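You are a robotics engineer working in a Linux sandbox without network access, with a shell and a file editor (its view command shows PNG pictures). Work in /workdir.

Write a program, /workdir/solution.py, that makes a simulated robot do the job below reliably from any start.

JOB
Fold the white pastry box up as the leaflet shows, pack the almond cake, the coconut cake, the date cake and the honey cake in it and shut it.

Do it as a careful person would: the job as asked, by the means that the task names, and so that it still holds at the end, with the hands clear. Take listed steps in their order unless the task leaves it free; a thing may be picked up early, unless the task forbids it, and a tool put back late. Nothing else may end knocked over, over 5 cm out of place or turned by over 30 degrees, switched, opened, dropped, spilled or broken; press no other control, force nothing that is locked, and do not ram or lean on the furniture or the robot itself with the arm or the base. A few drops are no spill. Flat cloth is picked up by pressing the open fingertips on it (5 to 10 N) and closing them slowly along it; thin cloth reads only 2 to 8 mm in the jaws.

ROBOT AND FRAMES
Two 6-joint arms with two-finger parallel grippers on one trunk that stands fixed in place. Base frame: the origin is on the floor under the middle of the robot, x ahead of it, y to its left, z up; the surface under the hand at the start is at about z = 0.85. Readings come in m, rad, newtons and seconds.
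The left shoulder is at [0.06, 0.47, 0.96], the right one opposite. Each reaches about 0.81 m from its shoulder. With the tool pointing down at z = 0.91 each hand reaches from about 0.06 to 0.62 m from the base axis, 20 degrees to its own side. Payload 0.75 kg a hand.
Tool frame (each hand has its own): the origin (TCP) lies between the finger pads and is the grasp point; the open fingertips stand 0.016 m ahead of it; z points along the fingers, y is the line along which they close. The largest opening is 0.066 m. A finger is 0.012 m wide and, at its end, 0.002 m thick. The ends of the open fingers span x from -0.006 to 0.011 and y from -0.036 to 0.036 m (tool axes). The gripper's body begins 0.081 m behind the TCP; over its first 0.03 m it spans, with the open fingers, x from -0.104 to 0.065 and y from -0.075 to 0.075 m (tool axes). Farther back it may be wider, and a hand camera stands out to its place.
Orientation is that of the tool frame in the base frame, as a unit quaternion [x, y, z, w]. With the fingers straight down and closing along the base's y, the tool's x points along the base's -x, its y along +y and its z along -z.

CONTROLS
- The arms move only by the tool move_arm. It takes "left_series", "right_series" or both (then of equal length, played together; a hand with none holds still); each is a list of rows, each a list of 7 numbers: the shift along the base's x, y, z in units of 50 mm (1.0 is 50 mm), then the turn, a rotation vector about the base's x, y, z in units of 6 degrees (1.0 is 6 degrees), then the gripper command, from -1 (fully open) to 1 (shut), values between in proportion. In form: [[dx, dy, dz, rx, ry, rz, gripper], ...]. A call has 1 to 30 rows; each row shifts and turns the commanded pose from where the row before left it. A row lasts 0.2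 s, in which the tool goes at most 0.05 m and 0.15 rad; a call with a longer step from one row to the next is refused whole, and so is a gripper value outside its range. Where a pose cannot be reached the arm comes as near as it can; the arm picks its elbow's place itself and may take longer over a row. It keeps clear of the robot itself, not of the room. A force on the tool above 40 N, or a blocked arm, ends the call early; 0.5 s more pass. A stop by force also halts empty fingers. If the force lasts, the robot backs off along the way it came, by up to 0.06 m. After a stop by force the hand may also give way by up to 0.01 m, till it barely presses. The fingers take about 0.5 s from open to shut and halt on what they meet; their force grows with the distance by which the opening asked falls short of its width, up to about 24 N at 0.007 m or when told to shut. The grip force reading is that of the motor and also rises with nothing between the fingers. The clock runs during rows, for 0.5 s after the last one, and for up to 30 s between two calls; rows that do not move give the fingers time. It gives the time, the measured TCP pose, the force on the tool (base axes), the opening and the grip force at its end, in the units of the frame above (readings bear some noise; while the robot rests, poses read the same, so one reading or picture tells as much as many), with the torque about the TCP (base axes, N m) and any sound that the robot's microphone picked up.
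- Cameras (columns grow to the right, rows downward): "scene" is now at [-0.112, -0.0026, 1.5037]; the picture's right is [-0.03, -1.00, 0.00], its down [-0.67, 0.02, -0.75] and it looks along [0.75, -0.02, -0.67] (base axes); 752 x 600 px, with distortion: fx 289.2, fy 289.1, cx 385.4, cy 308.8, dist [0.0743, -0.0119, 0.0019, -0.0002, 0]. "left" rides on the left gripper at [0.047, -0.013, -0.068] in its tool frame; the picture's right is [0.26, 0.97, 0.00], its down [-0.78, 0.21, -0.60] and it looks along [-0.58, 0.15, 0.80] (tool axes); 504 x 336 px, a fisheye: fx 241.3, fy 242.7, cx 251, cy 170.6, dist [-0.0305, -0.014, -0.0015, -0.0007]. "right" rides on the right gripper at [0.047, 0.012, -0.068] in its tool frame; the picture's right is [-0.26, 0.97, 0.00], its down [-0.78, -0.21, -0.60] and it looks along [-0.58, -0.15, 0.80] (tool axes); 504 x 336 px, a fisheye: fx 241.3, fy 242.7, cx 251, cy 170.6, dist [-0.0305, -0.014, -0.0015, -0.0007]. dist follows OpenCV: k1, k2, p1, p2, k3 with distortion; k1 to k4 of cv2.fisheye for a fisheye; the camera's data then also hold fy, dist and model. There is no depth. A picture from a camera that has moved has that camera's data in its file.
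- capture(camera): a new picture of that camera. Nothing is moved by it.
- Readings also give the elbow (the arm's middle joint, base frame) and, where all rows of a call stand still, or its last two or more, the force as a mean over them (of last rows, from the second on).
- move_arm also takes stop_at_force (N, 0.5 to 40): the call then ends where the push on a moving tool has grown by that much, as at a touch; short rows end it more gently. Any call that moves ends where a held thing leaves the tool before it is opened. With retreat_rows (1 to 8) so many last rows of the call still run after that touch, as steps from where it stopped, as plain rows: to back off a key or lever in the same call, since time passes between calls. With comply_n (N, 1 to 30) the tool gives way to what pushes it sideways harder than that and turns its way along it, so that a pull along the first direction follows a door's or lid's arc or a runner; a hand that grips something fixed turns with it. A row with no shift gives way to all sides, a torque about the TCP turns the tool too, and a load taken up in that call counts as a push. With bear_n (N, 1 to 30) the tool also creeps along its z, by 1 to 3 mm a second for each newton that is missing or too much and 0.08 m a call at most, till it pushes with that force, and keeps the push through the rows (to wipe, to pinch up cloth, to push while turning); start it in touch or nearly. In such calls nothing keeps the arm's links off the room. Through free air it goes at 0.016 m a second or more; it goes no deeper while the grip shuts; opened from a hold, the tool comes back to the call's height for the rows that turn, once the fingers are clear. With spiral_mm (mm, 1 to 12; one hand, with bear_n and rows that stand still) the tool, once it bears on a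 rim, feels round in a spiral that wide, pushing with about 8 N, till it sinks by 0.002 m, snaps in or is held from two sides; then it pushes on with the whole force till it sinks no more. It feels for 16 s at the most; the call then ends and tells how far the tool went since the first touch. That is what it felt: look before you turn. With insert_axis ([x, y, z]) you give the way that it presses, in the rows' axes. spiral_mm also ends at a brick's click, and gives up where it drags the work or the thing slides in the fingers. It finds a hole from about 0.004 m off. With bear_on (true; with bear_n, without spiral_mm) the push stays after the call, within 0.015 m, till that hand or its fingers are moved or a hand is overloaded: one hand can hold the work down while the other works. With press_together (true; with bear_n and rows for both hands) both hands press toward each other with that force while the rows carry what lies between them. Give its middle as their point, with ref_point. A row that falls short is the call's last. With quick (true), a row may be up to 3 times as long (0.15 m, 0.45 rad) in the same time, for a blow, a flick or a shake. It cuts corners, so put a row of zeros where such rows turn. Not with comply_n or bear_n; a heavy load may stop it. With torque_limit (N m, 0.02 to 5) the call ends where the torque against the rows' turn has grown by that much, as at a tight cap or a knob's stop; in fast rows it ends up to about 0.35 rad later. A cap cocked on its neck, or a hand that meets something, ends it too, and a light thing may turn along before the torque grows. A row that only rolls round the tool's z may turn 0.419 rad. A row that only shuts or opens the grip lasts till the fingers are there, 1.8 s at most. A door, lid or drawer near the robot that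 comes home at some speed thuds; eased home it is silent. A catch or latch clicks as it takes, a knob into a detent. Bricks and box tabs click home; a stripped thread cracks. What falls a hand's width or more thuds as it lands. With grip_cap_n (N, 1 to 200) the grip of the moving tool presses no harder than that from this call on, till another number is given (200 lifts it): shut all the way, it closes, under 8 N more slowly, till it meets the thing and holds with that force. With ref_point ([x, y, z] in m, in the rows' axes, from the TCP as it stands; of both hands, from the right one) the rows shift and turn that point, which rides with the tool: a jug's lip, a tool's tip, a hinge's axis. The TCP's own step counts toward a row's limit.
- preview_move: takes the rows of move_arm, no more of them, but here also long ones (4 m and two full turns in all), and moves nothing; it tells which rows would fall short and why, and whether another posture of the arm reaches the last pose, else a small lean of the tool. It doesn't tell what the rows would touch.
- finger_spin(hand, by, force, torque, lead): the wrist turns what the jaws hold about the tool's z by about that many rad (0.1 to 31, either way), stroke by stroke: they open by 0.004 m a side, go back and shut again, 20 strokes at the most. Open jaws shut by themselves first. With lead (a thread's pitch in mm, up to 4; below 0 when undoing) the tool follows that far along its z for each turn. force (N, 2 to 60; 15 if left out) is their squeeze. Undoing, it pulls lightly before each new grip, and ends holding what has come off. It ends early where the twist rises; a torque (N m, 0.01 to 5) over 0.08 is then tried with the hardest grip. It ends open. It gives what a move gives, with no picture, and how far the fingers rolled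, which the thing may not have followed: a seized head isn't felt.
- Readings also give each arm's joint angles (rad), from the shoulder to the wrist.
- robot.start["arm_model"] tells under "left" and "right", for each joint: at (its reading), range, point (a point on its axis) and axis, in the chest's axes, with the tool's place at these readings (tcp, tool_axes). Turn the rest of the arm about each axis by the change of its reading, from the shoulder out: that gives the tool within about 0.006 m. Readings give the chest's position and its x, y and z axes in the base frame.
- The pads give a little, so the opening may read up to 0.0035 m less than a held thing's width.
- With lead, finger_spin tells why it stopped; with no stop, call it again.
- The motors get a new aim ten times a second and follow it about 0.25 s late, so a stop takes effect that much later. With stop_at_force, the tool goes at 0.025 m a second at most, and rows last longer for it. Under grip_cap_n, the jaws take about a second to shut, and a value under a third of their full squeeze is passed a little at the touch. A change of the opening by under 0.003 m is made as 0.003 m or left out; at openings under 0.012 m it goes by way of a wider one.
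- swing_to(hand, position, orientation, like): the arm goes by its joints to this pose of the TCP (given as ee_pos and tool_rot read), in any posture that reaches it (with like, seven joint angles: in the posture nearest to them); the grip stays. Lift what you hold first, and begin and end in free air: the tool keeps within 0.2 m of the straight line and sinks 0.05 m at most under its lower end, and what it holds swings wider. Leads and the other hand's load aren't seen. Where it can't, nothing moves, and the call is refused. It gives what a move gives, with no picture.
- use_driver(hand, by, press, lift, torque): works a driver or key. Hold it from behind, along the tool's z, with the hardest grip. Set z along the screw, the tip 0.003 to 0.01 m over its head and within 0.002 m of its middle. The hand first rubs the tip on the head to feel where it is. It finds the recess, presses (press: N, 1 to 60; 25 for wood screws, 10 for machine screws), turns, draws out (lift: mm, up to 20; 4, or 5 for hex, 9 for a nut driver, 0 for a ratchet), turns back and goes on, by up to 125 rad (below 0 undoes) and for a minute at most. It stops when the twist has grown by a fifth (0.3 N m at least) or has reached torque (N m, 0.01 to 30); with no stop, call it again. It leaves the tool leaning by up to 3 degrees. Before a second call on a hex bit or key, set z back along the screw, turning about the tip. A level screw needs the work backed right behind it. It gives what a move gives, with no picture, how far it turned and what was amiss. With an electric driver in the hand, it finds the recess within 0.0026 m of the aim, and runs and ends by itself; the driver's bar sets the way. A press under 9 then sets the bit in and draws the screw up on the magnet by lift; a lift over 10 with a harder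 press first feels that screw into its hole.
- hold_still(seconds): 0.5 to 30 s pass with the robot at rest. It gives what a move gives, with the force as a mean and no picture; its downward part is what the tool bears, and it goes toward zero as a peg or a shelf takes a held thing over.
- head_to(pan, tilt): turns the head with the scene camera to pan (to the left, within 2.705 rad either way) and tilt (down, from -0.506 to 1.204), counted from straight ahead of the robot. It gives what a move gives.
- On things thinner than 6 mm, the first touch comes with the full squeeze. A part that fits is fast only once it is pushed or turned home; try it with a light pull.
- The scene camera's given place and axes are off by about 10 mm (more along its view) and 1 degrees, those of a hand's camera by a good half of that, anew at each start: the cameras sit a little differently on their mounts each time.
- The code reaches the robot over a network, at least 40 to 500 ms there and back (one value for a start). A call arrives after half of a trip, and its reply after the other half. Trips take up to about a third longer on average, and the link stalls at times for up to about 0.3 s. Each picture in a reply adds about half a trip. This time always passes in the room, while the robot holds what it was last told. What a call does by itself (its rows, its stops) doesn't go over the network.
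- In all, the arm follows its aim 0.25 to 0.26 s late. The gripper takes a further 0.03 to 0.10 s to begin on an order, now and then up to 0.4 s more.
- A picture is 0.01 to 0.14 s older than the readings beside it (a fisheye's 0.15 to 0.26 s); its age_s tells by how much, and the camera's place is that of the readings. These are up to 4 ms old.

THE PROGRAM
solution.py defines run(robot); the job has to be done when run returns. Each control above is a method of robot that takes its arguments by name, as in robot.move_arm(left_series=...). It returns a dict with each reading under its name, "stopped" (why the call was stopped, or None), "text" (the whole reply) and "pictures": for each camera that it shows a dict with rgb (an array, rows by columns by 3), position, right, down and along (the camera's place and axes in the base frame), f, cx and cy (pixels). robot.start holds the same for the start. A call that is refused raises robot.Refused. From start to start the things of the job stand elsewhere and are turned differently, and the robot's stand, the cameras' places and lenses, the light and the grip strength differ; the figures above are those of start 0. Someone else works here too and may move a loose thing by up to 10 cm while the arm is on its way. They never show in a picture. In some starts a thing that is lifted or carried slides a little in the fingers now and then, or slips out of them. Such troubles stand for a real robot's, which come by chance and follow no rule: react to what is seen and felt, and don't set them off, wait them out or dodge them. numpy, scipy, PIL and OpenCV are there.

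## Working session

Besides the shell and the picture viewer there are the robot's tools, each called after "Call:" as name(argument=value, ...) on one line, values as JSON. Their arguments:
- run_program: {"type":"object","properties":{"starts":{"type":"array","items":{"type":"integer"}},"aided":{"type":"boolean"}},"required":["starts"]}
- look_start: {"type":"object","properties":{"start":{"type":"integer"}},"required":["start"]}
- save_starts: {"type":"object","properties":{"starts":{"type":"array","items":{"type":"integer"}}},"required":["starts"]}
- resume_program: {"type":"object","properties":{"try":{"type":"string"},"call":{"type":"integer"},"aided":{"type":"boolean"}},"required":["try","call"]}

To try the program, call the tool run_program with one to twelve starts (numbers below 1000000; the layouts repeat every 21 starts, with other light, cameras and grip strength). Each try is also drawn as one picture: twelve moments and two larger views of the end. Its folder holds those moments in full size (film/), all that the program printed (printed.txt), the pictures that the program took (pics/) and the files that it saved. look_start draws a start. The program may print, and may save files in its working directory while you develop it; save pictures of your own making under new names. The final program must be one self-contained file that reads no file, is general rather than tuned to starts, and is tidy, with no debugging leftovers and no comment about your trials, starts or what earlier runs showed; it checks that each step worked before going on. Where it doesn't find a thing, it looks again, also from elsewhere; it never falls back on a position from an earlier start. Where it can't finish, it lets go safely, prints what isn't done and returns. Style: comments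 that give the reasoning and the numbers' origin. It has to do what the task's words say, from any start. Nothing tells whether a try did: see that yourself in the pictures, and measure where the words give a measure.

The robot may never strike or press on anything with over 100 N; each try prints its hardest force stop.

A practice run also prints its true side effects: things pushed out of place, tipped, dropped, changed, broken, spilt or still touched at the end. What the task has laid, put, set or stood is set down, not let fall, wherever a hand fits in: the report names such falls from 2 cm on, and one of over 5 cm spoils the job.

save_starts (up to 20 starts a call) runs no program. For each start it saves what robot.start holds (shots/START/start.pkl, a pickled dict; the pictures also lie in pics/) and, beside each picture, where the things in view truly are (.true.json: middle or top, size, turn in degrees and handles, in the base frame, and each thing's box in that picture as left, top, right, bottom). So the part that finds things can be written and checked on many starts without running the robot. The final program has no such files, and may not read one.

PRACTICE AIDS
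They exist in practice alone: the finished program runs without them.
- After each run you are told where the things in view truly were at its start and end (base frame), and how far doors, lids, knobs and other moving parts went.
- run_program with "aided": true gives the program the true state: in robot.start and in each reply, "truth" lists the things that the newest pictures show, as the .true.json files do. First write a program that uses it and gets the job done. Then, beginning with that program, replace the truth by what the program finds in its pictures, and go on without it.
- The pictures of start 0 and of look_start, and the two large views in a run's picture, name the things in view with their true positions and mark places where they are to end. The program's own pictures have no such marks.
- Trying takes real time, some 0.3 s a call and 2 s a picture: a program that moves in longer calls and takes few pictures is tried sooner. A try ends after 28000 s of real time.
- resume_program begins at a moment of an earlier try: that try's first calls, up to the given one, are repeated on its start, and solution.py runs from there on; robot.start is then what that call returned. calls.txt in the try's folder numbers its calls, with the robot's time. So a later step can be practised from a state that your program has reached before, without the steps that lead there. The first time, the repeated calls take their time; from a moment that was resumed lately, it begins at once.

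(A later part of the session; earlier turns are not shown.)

```bash
cd /workdir; cat dev/p3_belief.py dev/p4_motion.py
```

```text
# ---------------------------------------------------------------- what is known, and how well

TIP = np.array([0.004, 0.0, 0.016])    # the middle between the fingertips, in tool axes
JAW = 1.035                            # the fingertips' true gap for each metre of the reading


def finger_marks(opening):
    """Points and directions on the three edges that outline each finger for its hand camera."""
    half = opening / JAW / 2
    edges = [((0.0086, half + 0.0019, 0.016), (0.206, 0.422, -1), np.linspace(0.003, 0.028, 12)),
             ((-0.001, half - 0.0004, 0.016), (-0.355, 0.095, -1), np.linspace(0.003, 0.045, 14)),
             ((0.0086, half - 0.0004, 0.016), (-1, 0, 0), np.linspace(0.0024, 0.0072, 5))]
    marks = [(TIP + JAW * ((np.array(p) + t * np.array(d)) * (1, s, 1) - TIP), unit(d) * (1, s, 1),
              (0.006, s * (half + 0.003), -0.004))
             for s in (1, -1) for p, d, ts in edges for t in ts]
    return map(np.array, zip(*marks))


def fit_mount(photo, mount, opening, rng):
    """Shift the camera on its hand till the black fingers lie where the picture shows them."""
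    points, directions, cores = finger_marks(opening)
    pic, shift, sd = photo.pic, np.zeros(3), 0.006
    for reach, spread in ((45, 1), (20, 0.35), (6, 0.1), (3, 0), (3, 0)):
        camera = pose(p=shift) @ mount
        px = project(pic, camera, points)
        along = unit(project(pic, camera, points + 1e-3 * directions) - px)
        normal = np.c_[-along[:, 1], along[:, 0]]
        normal *= np.sign(((px - project(pic, camera, cores)) * normal).sum(1))[:, None]
        A = np.stack([((project(pic, camera, points - 1e-4 * e) - px) * normal).sum(1) for e in (X, Y, Z)], 1) * sd / 1e-4
        s = np.arange(-reach - 3, reach + 3.01, 0.5)
        profile = photo.sample(photo.grey, px[:, None] + s[:, None] * normal[:, None])
        rise = gaussian_filter1d(profile, 1.8, order=1, mode="nearest") * 5 * (np.roll(profile, 5, 1) < 110)
        offset, strength = peaks(rise, s)
        merit = strength**2 / (strength**2 + 400)
        if spread:
            shift = shift + sd * search(A, offset, merit, shift / sd, spread, 15 * spread, reach, rng)
        else:
            w = merit[:, 0] / (1 + offset[:, 0] ** 2)
            shift = shift + sd * np.linalg.solve(A.T @ (w[:, None] * A) + np.eye(3), A.T @ (w * offset[:, 0]))
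    return pose(p=shift) @ mount, w.mean()


class Belief:
    """A Kalman filter over the robot's errors and the box's state, fed with pictures of the box.

    Each arm has fixed errors of its joints' zeros, a smaller part that changes with the
    posture, and a lean of its camera. The head camera has a fixed error of its own."""

    ZERO = {"left": slice(0, 6), "right": slice(6, 12)}
    WANDER = {"left": slice(12, 18), "right": slice(18, 24)}
    LEAN = {"left": slice(24, 30), "right": slice(30, 36), "scene": slice(36, 42)}
    BOX, ANGLES = slice(42, 45), slice(45, 45 + len(FLAPS))
    WANDER_SD = np.array([0.2, 0.2, 0.25, 0.3, 0.35, 0.3]) * DEG

    def __init__(self, start):
        chest = np.array(start["chest position"])
        self.chain = {h: Chain(start["arm_model"][h], chest) for h in HANDS}
        self.given_mount = {h: inverse(read_pose(start, h)) @ given_pose(start["pictures"][h]) for h in HANDS}
        self.mount = {}
        self.q = {h: self.chain[h].at for h in HANDS}
        self.rng = np.random.default_rng(0)
        self.x = np.zeros(45 + len(FLAPS))
        zero, lean = np.array([1.5, 1.2, 1.5, 2.5, 2.5, 2.5]) * DEG, [0.0008] * 3 + [0.006] * 3
        sd = np.r_[zero, zero, self.WANDER_SD, self.WANDER_SD, lean, lean, 0.007, 0.007, 0.012, [DEG] * 3,
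                   0.02, 0.02, 0.08, np.full(len(FLAPS), 0.2 * DEG)]
        self.P = np.diag(sd**2)

    def read(self, h, tool, near):
        """Take in a hand's pose as the motors read it."""
        q = self.chain[h].solve(tool, near)[0]
        # What changes with the posture is forgotten over about 0.6 rad of travel.
        keep = np.ones(len(self.x))
        keep[self.WANDER[h]] = np.exp(-np.linalg.norm((q - self.q[h]) * (1, 1, 1, 0.6, 0.6, 0.3)) / 0.6)
        self.x *= keep
        self.P *= np.outer(keep, keep)
        self.P[self.WANDER[h], self.WANDER[h]] += np.diag((1 - keep[self.WANDER[h]] ** 2) * self.WANDER_SD**2)
        self.q[h] = q

    def error(self, h, x=None):
        x = self.x if x is None else x
        return x[self.ZERO[h]] + x[self.WANDER[h]]

    def tool(self, h, x=None):
        return self.chain[h].forward(self.q[h] + self.error(h, x))[0]

    def box(self, x=None):
        bx, by, yaw = (self.x if x is None else x)[self.BOX]
        return pose(turn(yaw * Z), (bx, by, TABLE))

    def angles(self):
        return self.x[self.ANGLES].copy()

    def angle(self, flap):
        return self.x[self.ANGLES][FLAPS.index(flap)]

    def camera(self, name, pic, x=None):
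        x = self.x if x is None else x
        if name == "scene":
            return given_pose(pic) @ nudge(x[self.LEAN[name]])
        # The fingers fix the camera but for a turn about their tips.
        return self.tool(name, x) @ pose(p=TIP) @ nudge(x[self.LEAN[name]]) @ pose(p=-TIP) @ self.mount[name]

    def assume(self, where, value, sd):
        """Replace some of the state by a new value that owes nothing to the rest."""
        self.x[where] = value
        self.P[where, :] = self.P[:, where] = 0
        index = np.arange(len(self.x))[where]
        self.P[index, index] = np.square(sd)

    def assume_angle(self, flap, degrees, sd):
        self.assume(self.ANGLES.start + FLAPS.index(flap), degrees * DEG, sd * DEG)

    def doubt_box(self, shift, yaw):
        self.P[self.BOX, self.BOX] += np.diag([shift, shift, yaw * DEG]) ** 2

    def see(self, name, photo, least=0.4):
        """Take in one picture. Gives the share of the marks in sight that met an edge."""
        def relative(x):
            return inverse(self.box(x)) @ self.camera(name, photo.pic, x)

        def change(x):
            D = seen_from @ inverse(relative(x))
            return np.r_[D[:3, 3], rotvec(D[:3, :3]), x[self.ANGLES] - self.x[self.ANGLES]]

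        seen_from = relative(self.x)
        H = np.zeros((6 + len(FLAPS), len(self.x)))
        H[6:, self.ANGLES] = np.eye(len(FLAPS))
        parts = [self.LEAN[name], self.BOX] + ([] if name == "scene" else [self.ZERO[name], self.WANDER[name]])
        for i in np.r_[tuple(parts)]:
            H[:, i] = change(self.x + 1e-5 * np.eye(len(self.x))[i]) / 1e-5
        S = H @ self.P @ H.T + np.diag(np.r_[[0.0004] * 3, [0.003] * 3, np.zeros(len(FLAPS))] ** 2)
        found = photo.fit(seen_from, self.angles(), S, self.rng)
        if found is None:
            return 0.0
        y, information, index, match = found
        if match.mean() >= least:
            K = self.P @ H.T @ np.linalg.inv(S)
            target = y
            for _ in range(3):
                x = self.x + K @ target
                target = y + H @ (x - self.x) - change(x)
            self.x = x
            self.P = self.P - K @ (S - np.linalg.inv(np.linalg.inv(S) + information)) @ K.T
            self.P = (self.P + self.P.T) / 2
        return match.mean()


def read_pose(reply, h):
    return pose(Rotation.from_quat(reply[h + "_tool_rot"]).as_matrix(), reply[h + "_ee_pos"])


# ---------------------------------------------------------------- moving the hands

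OPEN = 0.066 * JAW


class Trouble(Exception):
    """A step cannot be done or did not work."""


def hand_at(tip, z, y):
    """The tool pose with the fingertips' middle at `tip`, fingers along z, closing along about y."""
    z = unit(z)
    x = unit(np.cross(y, z))
    R = np.array([x, np.cross(z, x), z]).T
    return pose(R, np.asarray(tip, float) - R @ TIP)


def difference(A, B):
    """The shift and turn that lead from pose B to pose A."""
    return np.r_[A[:3, 3] - B[:3, 3], rotvec(A[:3, :3] @ B[:3, :3].T)]


class Step:
    """One row: a true pose of the tool, the jaws' opening, and the force to press with there."""

    def __init__(self, T, gap=None, push=(0, 0, 0)):
        self.T, self.gap, self.push = T, gap, np.array(push, float)


class Arm:
    """Turns true poses into rows, with a lead that makes up for sag and friction."""

    def __init__(self, h, belief):
        self.h, self.belief, self.chain = h, belief, belief.chain[h]
        self.gap, self.way = OPEN, np.zeros(6)
        self.rebase(0.002)
        q = belief.q[h]
        self.sent = self.chain.forward(q + self.chain.sag(q))[0]

    def rebase(self, doubt):
        """After a stop the robot commands about the pose that it measures."""
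        self.sent = self.chain.forward(self.belief.q[self.h])[0]
        self.doubt, self.last = doubt, None

    def joints(self, poses):
        """True joint angles along the poses, followed on from the present posture."""
        q, out = self.belief.q[self.h] + self.belief.error(self.h), []
        for T in poses:
            q, left = self.chain.solve(T, q)
            if left > 0.002:
                raise Trouble(f"the {self.h} hand does not reach {np.round(T[:3, 3], 3)}")
            out.append(q)
        return out

    def line(self, goals, stride, swing):
        """Steps on straight lines through the goals, one for each row."""
        steps, last = [], self.last or Step(self.belief.tool(self.h), self.gap)
        for goal in goals:
            goal = goal if isinstance(goal, Step) else Step(goal)
            goal = Step(goal.T, last.gap if goal.gap is None else goal.gap, goal.push)
            d = difference(goal.T, last.T)
            n = max(1, int(np.ceil(max(np.linalg.norm(d[:3]) / stride, np.linalg.norm(d[3:]) / swing) - 1e-6)))
            steps += [Step(blend(last.T, goal.T, t), goal.gap, last.push + t * (goal.push - last.push))
                      for t in np.arange(1, n + 1) / n]
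            last = goal
        return steps

    def rows(self, steps):
        rows, error = [], self.belief.error(self.h)
        reached = self.belief.q[self.h] if self.last is None else self.wanted
        for step, q in zip(steps, self.joints([step.T for step in steps])):
            q = q - error
            q = q + self.chain.forward(q)[1][:3].T @ step.push / STIFFNESS
            self.way = np.clip(self.way + (q - reached) / (0.1 * DEG), -1, 1)
            reached = q
            goal = self.chain.forward(q + self.chain.sag(q) + FRICTION * self.way)[0]
            d = difference(goal, self.sent)
            n = int(max(np.linalg.norm(d[:3]) / 0.049, np.linalg.norm(d[3:]) / 0.147)) + 1
            rows += [np.r_[d[:3] / 0.05 / n, d[3:] / (6 * DEG) / n, 1 - 2 * step.gap / OPEN].tolist()] * n
            self.sent = goal
        self.last, self.wanted, self.gap = steps[-1], reached, steps[-1].gap
        return rows

    def learn(self):
        """In free air, what the hand misses by beyond its scatter of 1 mm is an error in `sent`."""
        miss = difference(self.chain.forward(self.belief.q[self.h])[0], self.chain.forward(self.wanted)[0])
        variance = self.doubt**2 + 0.0004**2
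        gain = variance / (variance + 0.001**2)
        self.sent = pose(turn(gain * miss[3:]) @ self.sent[:3, :3], self.sent[:3, 3] + gain * miss[:3])
        self.doubt = np.sqrt((1 - gain) * variance)
        return miss


class Hands:
    """Moves the hands to true poses (as the belief has them) and takes the pictures."""

    def __init__(self, robot):
        self.robot = robot
        self.belief = Belief(robot.start)
        self.note(robot.start)
        self.settled = True
        self.arm = {h: Arm(h, self.belief) for h in HANDS}

    def note(self, reply):
        self.reply = reply
        for h in HANDS:
            self.belief.read(h, read_pose(reply, h), np.array(reply[h + "_joint angles"])[[0, 1, 3, 4, 5, 6]])
        return reply

    def tool(self, h):
        return self.belief.tool(h)

    def tip(self, h):
        return apply(self.tool(h), TIP)

    def aim(self, h):
        return self.tool(h) if self.arm[h].last is None else self.arm[h].last.T

    def force(self, h):
        return np.array(self.reply.get(h + "_mean force", self.reply[h + "_ft_force"]))

    def opening(self, h):
        return self.reply[h + "_opening"] * JAW

    def photo(self, name):
        if not self.settled:    # a picture is up to 0.26 s old, and the arm follows 0.25 s late
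            self.note(self.robot.hold_still(seconds=0.5))
            self.settled = True
        pic = self.robot.capture(camera=name)["pictures"][name]
        if name in HANDS:    # the hand may have crept since its last reading
            self.belief.read(name, given_pose(pic) @ inverse(self.belief.given_mount[name]), self.belief.q[name])
        return Photo(pic)

    def move(self, goals, stride=0.038, swing=0.12, rest=0, free=True, **options):
        """Go through the goals ({hand: poses or steps}). Gives the reason of a stop, or None."""
        steps = {h: self.arm[h].line(goals[h], stride, swing) for h in goals}
        for h in steps:
            self.arm[h].joints([step.T for step in steps[h]])
        series = {h: self.arm[h].rows(steps[h]) for h in steps}
        n = max(map(len, series.values())) + rest
        for h in series:
            series[h] += [[0.0] * 6 + series[h][-1][6:]] * (n - len(series[h]))
        for i in range(0, n, 30):
            reply = self.note(self.robot.move_arm(**{h + "_series": series[h][i:i + 30] for h in series}, **options))
            if reply["stopped"]:
                break
        self.missed, self.settled = {}, rest >= 2
        for h in series:
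            if reply["stopped"] or "bear_n" in options:
                self.arm[h].rebase(0.01)
            elif free and not steps[h][-1].push.any():
                self.missed[h] = self.arm[h].learn()
        return reply["stopped"]

    def go(self, h, *goals, **options):
        return self.move({h: goals}, **options)
```

```bash
cd /workdir; cat dev/xh.py
```

```text
L, R = HANDS
def tilted(u, v):
    return unit([np.tan(u * DEG), np.tan(v * DEG), -1])
def ramp(x, xs, ys): return float(np.interp(x, xs, ys))
def cs(a): return np.cos(a * DEG), np.sin(a * DEG)
def up(T, d): return pose(p=d * Z) @ T

def see(H, name, tag="", loud=False):
    ph = H.photo(name); b = H.belief
    if name != "scene" and name not in b.mount:
        b.mount[name], w = fit_mount(ph, b.given_mount[name], H.opening(name), b.rng)
    m = b.see(name, ph)
    if loud: say(H, f"see {name} {tag} match {m:.2f} est {vec(b.x[b.BOX] * (1000, 1000, 1 / DEG))} ")

ALIAS = {"front wall": "front", "wall top": "top", "inner wall": "inner", "back wall": "back", "lid flap": "tuck", "left lid wing": "left wing", "right lid wing": "right wing"}
def cheat(H):
    b = H.belief; t = things(LOG[-1][3]); x = t.get("white pastry box")
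    if FAKE: return
    if x: b.assume(b.BOX, [x["centre"][0], x["centre"][1], x["yaw"] * DEG], [0.0005, 0.0005, 0.005])
    for n, v in t.items():
        n = ALIAS.get(n, n)
        if n in FLAPS: b.assume_angle(n, v["now"], 0.7)
FAKE = os.getcwd() == "/tmp"

class Lab:
    def __init__(s, H): s.H, s.b = H, H.belief
    def at(s, p, z, y): return s.b.box() @ hand_at(p, z, y)
    def F(s, f): return s.b.box()[:3, :3] @ np.array(f, float)
    def expect(s, **angles):
        for n, a in angles.items(): s.b.assume_angle(n.replace("_", " "), a, 4)
        cheat(s.H)
    def deg(s, n): return s.b.angle(n) / DEG
    def begin(s, robot):
        H, b, at = s.H, s.b, s.at
        t = things(robot.start)["white pastry box"]
        b.assume(b.BOX, [t["centre"][0], t["centre"][1], t["yaw"] * DEG], [0.001, 0.001, 0.005])
        b.see("scene", Photo(robot.start["pictures"]["scene"]))
        H.move({L: [at((-0.02, 0.03, 0.09), tilted(0, 0), -X)], R: [at((0.22, -0.05, 0.10), tilted(-20, 0), -X)]}, rest=2); see(H, L); see(H, R)
    def drag(s, goal, n=3):
        H, b, at = s.H, s.b, s.at
        for k in range(n):
            d = np.r_[goal, TABLE] - b.box()[:3, 3]
            if np.linalg.norm(d) < 0.015: break
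            if FAKE: b.x[b.BOX][:2] = goal
            d = d * 1.55 * min(1, 0.13 / np.linalg.norm(d))
            T = at((-0.02, 0.06, 0.0028), tilted(0, 0), -X)
            H.move({L: [up(T, 0.02), up(T, 0.007), Step(T, push=(0, 0, -9)), Step(T, push=(0, 0, -9)), Step(pose(p=d) @ T, push=(0, 0, -9)), Step(pose(p=d) @ T, push=(0, 0, -9)), pose(p=d + 0.03 * Z) @ T],
                    R: [hand_at((0.36, -0.13, 0.95), (0, 0.3, -1), Y)]}, stride=0.025)
            cheat(H); say(H, "dragged")
    def hold(s, h, p, z, N=15, y=-X, side=(0, 0, 0), other=None):
        H = s.H; T = s.at(p, z, y)
        goals = {h: [Step(up(T, 0.06), 0.0), up(T, 0.014), up(T, 0.002), Step(T, push=(0, 0, -N / 2)), Step(T, push=(0, 0, -N))]}
        if other: goals[L if h == R else R] = other
        H.move(goals)
        more = N + np.clip(1.3 * (N - H.force(h)[2]), -5, 12)
        s.firm = {h: [Step(T, push=np.array([0, 0, -more]) + s.F(side))]}; say(H, f"hold {more:.0f}", h)
    def carry(s, h, grip, goal, other=None):
        H, b = s.H, s.b; T = b.box() @ grip
        H.move({h: [Step(up(T, 0.05), 0.035), T, Step(T, 0.0)], **(other or {})}, rest=2, free=False)
        G = pose(turn(goal[2] * DEG * Z), (goal[0], goal[1], TABLE)) @ grip
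        H.go(h, up(T, 0.003), up(G, 0.003), G, G, Step(G, 0.035), Step(G, 0.035), up(G, 0.06), free=False)
        b.x[b.BOX] = goal[0], goal[1], goal[2] * DEG; cheat(H); say(H, "carried", h)
    def front(s, h, u=-0.012, N=8, lean=12, split=True, sign=-1):
        H = s.H; r = 0.0955; o = -Y; pad = s.padder((u, -HALF_V), o, sign, lean)
        def clamp(near, far, push=(0, 0, 0), tilt=None):
            near, far = np.array([u, *near]), np.array([u, *far]); g = unit(far - near) if tilt is None else np.array([0, *cs(tilt)])
            return Step(s.at((near + far) / 2, np.cross(g, X) + np.tan(lean * DEG) * X, -sign * g), np.linalg.norm(far - near), s.F(push))
        def along(p, gap, tilt): return np.array(p) + gap * np.array(cs(tilt))
        H.move({h: [pad(r + 0.008, 0, 10, lift=0.03), pad(r + 0.008, 0, 10, lift=0.006)], **s.firm}); s.firm = {}
        rows = [pad(r + 0.007, 0, 10, push=-4 * Z), pad(r + 0.007, 0, 10, push=-4 * Z), pad(r + 0.002, 0, 10, push=-3 * Z - 3 * o),
                pad(r, 0, 10, push=-3 * Z - N * o), pad(r, 0, 10, push=-N * o)]
        def step(a):
            ca, sa = cs(a)
            push = -ramp(a, (30, 60), (N, 0)) * (o * ca + Z * sa) + ramp(a, (0, 8), (0, 2.5)) * (Z * ca - o * sa)
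            return pad(r - ramp(a, (30, 60), (0, 0.012)), a, ramp(a, (15, 70), (10, 35)), push=push)
        H.go(h, *rows, *map(step, (3, 7, 12, 20))); say(H, "20", h)
        if s.deg("front") + s.deg("top") < 8 and not FAKE and things(LOG[-1][3]).get("front wall", {}).get("now", 0) < 8: return False
        H.go(h, *map(step, (30, 45, 60, 75, 88))); say(H, "88", h)
        def over(psi, gap, tilt):
            c, sn = cs(psi); p = (-0.0755 + 0.0385 * sn, 0.0475 + 0.0385 * c)
            return clamp(p, along(p, gap, tilt), 6.5 * (c * Y - sn * Z), tilt)
        H.go(h, over(15, 0.035, 35), over(35, 0.035, 35), over(55, 0.035, 33)); say(H, "55", h)
        H.go(h, over(72, 0.035, 30), over(88, 0.03, 28)); say(H, "88", h)
        H.go(h, over(88, 0.015, 25), over(88, 0.0, 22), over(88, 0.0, 0)); say(H, "over", h)
        far = (-0.037, 0.048)
        H.go(h, clamp(along(far, -0.03, -6), far, -7 * Z), clamp(along(far, -0.06, -5), far, -7 * Z), clamp(along(far, -0.06, 20), far, -7 * Z)); say(H, "straddle", h)
        H.go(h, clamp((-0.079, 0.027), (-0.038, 0.042), -7 * Z), clamp((-0.078, 0.024), (-0.041, 0.032), -6 * Z)); say(H, "115", h)
        H.go(h, clamp((-0.078, 0.019), (-0.051, 0.021), -5 * Z), clamp((-0.078, 0.016), (-0.06, 0.016), -3 * Z)); say(H, "160", h)
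        H.go(h, clamp((-0.073, 0.015), (-0.073, 0.015), tilt=0), rest=3, free=False); say(H, "pinched", h)
        return True
    def padder(s, c, o, sign, lean=0):
        c = np.array([c[0], c[1], CARD / 2])
        def pad(rad, a, tilt, gap=0.04, lift=0.0, push=(0, 0, 0)):
            (ca, sa), (ct, st), (cl, sl) = cs(a), cs(tilt), cs(lean)
            low = o * ct - Z * st; z = -o * st - Z * ct; z = z * cl + np.cross(Z, o) * sl
            p = c + rad * (o * ca + Z * sa) + ramp(a, (0, 60), (0.001, 0.002)) * (o * sa - Z * ca) + Z * (lift + 0.0048 * abs(sl))
            return Step(s.at(p - low * gap / 2, z, sign * low), gap, s.F(push))
        return pad
    def fold(s, h, name, c, o, r, peak, N, sign, lean=0, end_tilt=35, split=False, last=5):
        H = s.H; pad = s.padder(c, o, sign, lean)
        H.move({h: [pad(r + 0.007, 0, 10, lift=0.03), pad(r + 0.007, 0, 10, lift=0.006)], **s.firm}); s.firm = {}
        rows = [pad(r + 0.006, 0, 10, push=-6 * Z), pad(r + 0.006, 0, 10, push=-6 * Z), pad(r + 0.002, 0, 10, push=-5 * Z - 3 * o),
                pad(r, 0, 10, push=-5 * Z - 0.6 * N * o), pad(r, 0, 10, push=-4 * Z - N * o), pad(r, 0, 10, push=-N * o)]
        def step(a):
            ca, sa = cs(a)
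            push = -ramp(a, (40, 70), (N, 0)) * (o * ca + Z * sa) + ramp(a, (0, 16, 70, peak), (0, 5, 4, last)) * (Z * ca - o * sa)
            return pad(r - ramp(a, (40, 70), (0, 0.012)), a, ramp(a, (30, 100), (10, end_tilt)), ramp(a, (60, 120), (0.04, 0.028)), push=push)
        arc = [5, 12, 20, 30, 40, 50, 60, 70] + list(np.linspace(70, peak, int((peak - 70) / 14) + 2)[1:])
        if split:
            H.go(h, *rows, *map(step, arc[:4])); say(H, "30", h); rows, arc = [], arc[4:]
            H.go(h, *map(step, arc[:4])); say(H, "70", h); arc = arc[4:]
        H.go(h, *rows, *map(step, arc), rest=1, stride=0.05, swing=0.15); say(H, f"{name} peak", h)
        H.go(h, pad(r, (peak + 80) / 2, end_tilt, 0.028), pad(r + 0.025, 70, end_tilt, 0.028), free=False); say(H, "rest")
    def ear(s, h, which, end, start_tilt=30, end_tilt=12):
        H, b = s.H, s.b; sg = 1 if which == "right" else -1; e = 1 if end == "back" else -1
        P = panel_poses(b.angles())[which + " side"]
        def hand(p, gap, tilt, centred=False):
            ct, st = cs(tilt); inward = -sg * X * ct + Z * st
            return Step(s.at(apply(P, p) - inward * gap / 2, -sg * X * st - Z * ct, sg * inward), gap)
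        def f(a, lift=0.0):
            r = ramp(a, (30, 90), (0.044, 0.04)); ca, sa = cs(a)
            return hand([sg * (HALF_U + ramp(a, (30, 110), (0.018, 0.024)) + lift), e * (EAR_V + r * ca), r * sa], ramp(a, (10, 65), (0.0, 0.055)), ramp(a, (30, 100), (start_tilt, end_tilt)))
        shut = hand([sg * (HALF_U + 0.024), e * (EAR_V - 0.03), 0.002], 0, end_tilt)
        H.go(h, f(-25, 0.055), f(-25), *map(f, (-5, 12, 30, 48, 66, 84, 105, 130)), Step(blend(f(130).T, shut.T, 0.5), 0.03), shut, free=False, rest=2); say(H, "squeezed", h)
        H.go(h, Step(shut.T, 0.04), f(130), f(100, 0.01), f(80, 0.055), free=False); say(H, "ear done")
    def roll(s, h, u=-0.012, tilt=38, end_tilt=-5, sign=-1):
        H = s.H; pad = s.padder((u, -HALF_V), -Y, sign, 12)
        def clamp(near, far, push=(0, 0, 0), gap=None):
            near, far = np.array([u, *near]), np.array([u, *far]); g = unit(far - near)
            return Step(s.at((near + far) / 2, np.cross(g, X) + 0.21 * X, -sign * g), np.linalg.norm(far - near) if gap is None else gap, s.F(push))
        H.go(h, pad(0.064, 0, tilt, OPEN, lift=0.06), pad(0.064, 0, tilt, OPEN, lift=0.008), pad(0.058, 0, tilt, OPEN, lift=0.002),
             pad(0.049, 0, tilt, OPEN, lift=0.002, push=6 * Y),
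             *[pad(ramp(a, (0, 20, 60), (0.049, 0.045, 0.031)), a, tilt, OPEN, push=ramp(a, (20, 50), (6, 0)) * Y + 4 * (Z * cs(a)[0] + Y * cs(a)[1])) for a in (8, 18, 30, 45, 60, 75, 90)], rest=1)
        say(H, "front up", h)
        v = -HALF_V - 0.0015; keep = 4 * Y
        H.go(h, clamp((v, 0.031), (-0.041, 0.062), keep), clamp((v, 0.031), (-0.036, 0.048), keep), clamp((v, 0.030), (-0.037, 0.034), keep - 4 * Z), rest=1); say(H, "top over", h)
        H.go(h, clamp((v, 0.023), (-0.043, 0.023), keep - 4 * Z), clamp((v, 0.017), (-0.053, 0.016), keep / 2 - 4 * Z), rest=1); say(H, "inner down", h)
        H.go(h, clamp((v, 0.014), (-0.066, 0.014 + 0.012 * np.tan(end_tilt * DEG)), gap=0.0), rest=3, free=False); say(H, "pinched", h)


def front_pose(s, front, top, inner):
    q = s.b.angles()
    q[:3] = np.array([front, top, inner]) * DEG
    return panel_poses(q)["inner"]

def precrease(s, h, u=-0.012, N=8, lean=10, peak=105, sign=-1, away=None):
    H = s.H; r = 0.0955; o = -Y; pad = s.padder((u, -HALF_V), o, sign, lean)
    def fork(front, top, inner, gap=0.0, rho=0.009, push=(0, 0, 0), lead=0):
        P = front_pose(s, front, top, inner); Q = front_pose(s, front, top, inner + lead)[:3, :3]
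        return Step(s.at(apply(P, (u, ROLL_V[1] - rho, 0)), Q @ Y + np.tan(lean * DEG) * X, -sign * Q @ Z), gap, s.F(push))
    H.move({h: [pad(r + 0.008, 0, 10, lift=0.03), pad(r + 0.008, 0, 10, lift=0.006)], **s.firm}); s.firm = {}
    rows = [pad(r + 0.007, 0, 10, push=-4 * Z), pad(r + 0.007, 0, 10, push=-4 * Z), pad(r + 0.002, 0, 10, push=-3 * Z - 3 * o),
            pad(r, 0, 10, push=-3 * Z - N * o), pad(r, 0, 10, push=-N * o)]
    def step(a):
        ca, sa = cs(a)
        push = -ramp(a, (20, 40), (N, 0)) * (o * ca + Z * sa) + ramp(a, (0, 8), (0, 2.5)) * (Z * ca - o * sa)
        return pad(r - ramp(a, (20, 40), (0, 0.015)), a, ramp(a, (12, 40), (10, 35)), push=push)
    H.go(h, *rows, *map(step, (3, 7, 12, 20, 30, 40))); say(H, "40", h)
    if not FAKE and things(LOG[-1][3]).get("front wall", {}).get("now", 0) < 8: return False
    H.go(h, pad(0.062, 45, 35, 0.03, push=3 * Z), fork(42, 7, 7, 0.015), fork(42, 7, 7), fork(42, 7, 7), free=False); say(H, "forked", h)
    path = [fork(ramp(t, (0, 0.7), (42, 3)), 7 + 5 * t, 7 + (peak - 7) * t, push=-4.5 * Z * min(1, 2 * t), lead=6 * min(1, 3 * t)) for t in np.linspace(0.125, 1, 8)]
    H.move({h: path, **(away or {})}, rest=1, free=False); say(H, "bent", h)
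    rest = 0.585 * (peak - 13)
    H.go(h, fork(5, 6, (peak + rest) / 2), fork(12, 0, rest), fork(12, 0, rest, 0.025), fork(12, 0, rest, 0.03, 0.065), free=False); s.expect(front=12, top=0, inner=rest); say(H, "let go", h)
    return True

def roll(s, h, u=-0.012, lean=10, sign=-1, tilt=38, wall=90):
    H = s.H; pad = s.padder((u, -HALF_V), -Y, sign, lean)
    def clamp(near, far, push=(0, 0, 0), tilt=None):
        near, far = np.array([u, *near]), np.array([u, *far]); g = unit(far - near) if tilt is None else np.array([0, *cs(tilt)])
        return Step(s.at((near + far) / 2, np.cross(g, X) + np.tan(lean * DEG) * X, -sign * g), np.linalg.norm(far - near), s.F(push))
    def roof(front, top, inner, rho=0.034): return apply(front_pose(s, front, top, inner), (u, ROLL_V[1] - rho, -0.0014))[1:]
    def face(front, r): return (-HALF_V - r * cs(front)[0] - 0.0014 * cs(front)[1], 0.0014 + r * cs(front)[1] - 0.0014 * cs(front)[0])
    iw = s.deg("inner")
    H.move({h: [pad(0.085, 0, tilt, OPEN, lift=0.03), pad(0.07, 0, tilt, OPEN, lift=0.003), pad(0.056, 0, tilt, OPEN, lift=0.002),
         pad(0.047, 0, tilt, OPEN, lift=0.002, push=2 * Y),
         *[pad(ramp(a, (0, 20, 60), (0.047, 0.043, 0.036)), a, ramp(a, (20, 75), (tilt, 56)), OPEN, push=4 * (Z * cs(a)[0] + Y * cs(a)[1])) for a in (10, 20, 32, 45, 60, 75, wall)]], **s.firm}, rest=1); s.firm = {}
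    say(H, "front up", h)
    H.go(h, clamp(face(wall, 0.036), roof(wall, 0, iw - 5), 4 * Y), clamp(face(wall, 0.036), roof(wall, 5, iw + 20), 2 * Y - 2 * Z), clamp(face(wall, 0.034), roof(wall, 10, 95), 2 * Y - 5 * Z), rest=1); say(H, "95", h)
    H.go(h, clamp(face(wall, 0.03), roof(wall, 12, 112), 2 * Y - 5 * Z), clamp(face(wall, 0.026), roof(wall, 13, 130), 2 * Y - 4 * Z), rest=1); say(H, "130", h)
    H.go(h, clamp(face(wall, 0.021), roof(wall, 35, 120), 2 * Y - 4 * Z), clamp(face(wall, 0.017), roof(wall, 65, 100), Y - 5 * Z), rest=1); say(H, "165", h)
    H.go(h, clamp((-0.073, 0.013), (-0.073, 0.013), -3 * Z, tilt=0), rest=3, free=False); say(H, "pinched", h)
```

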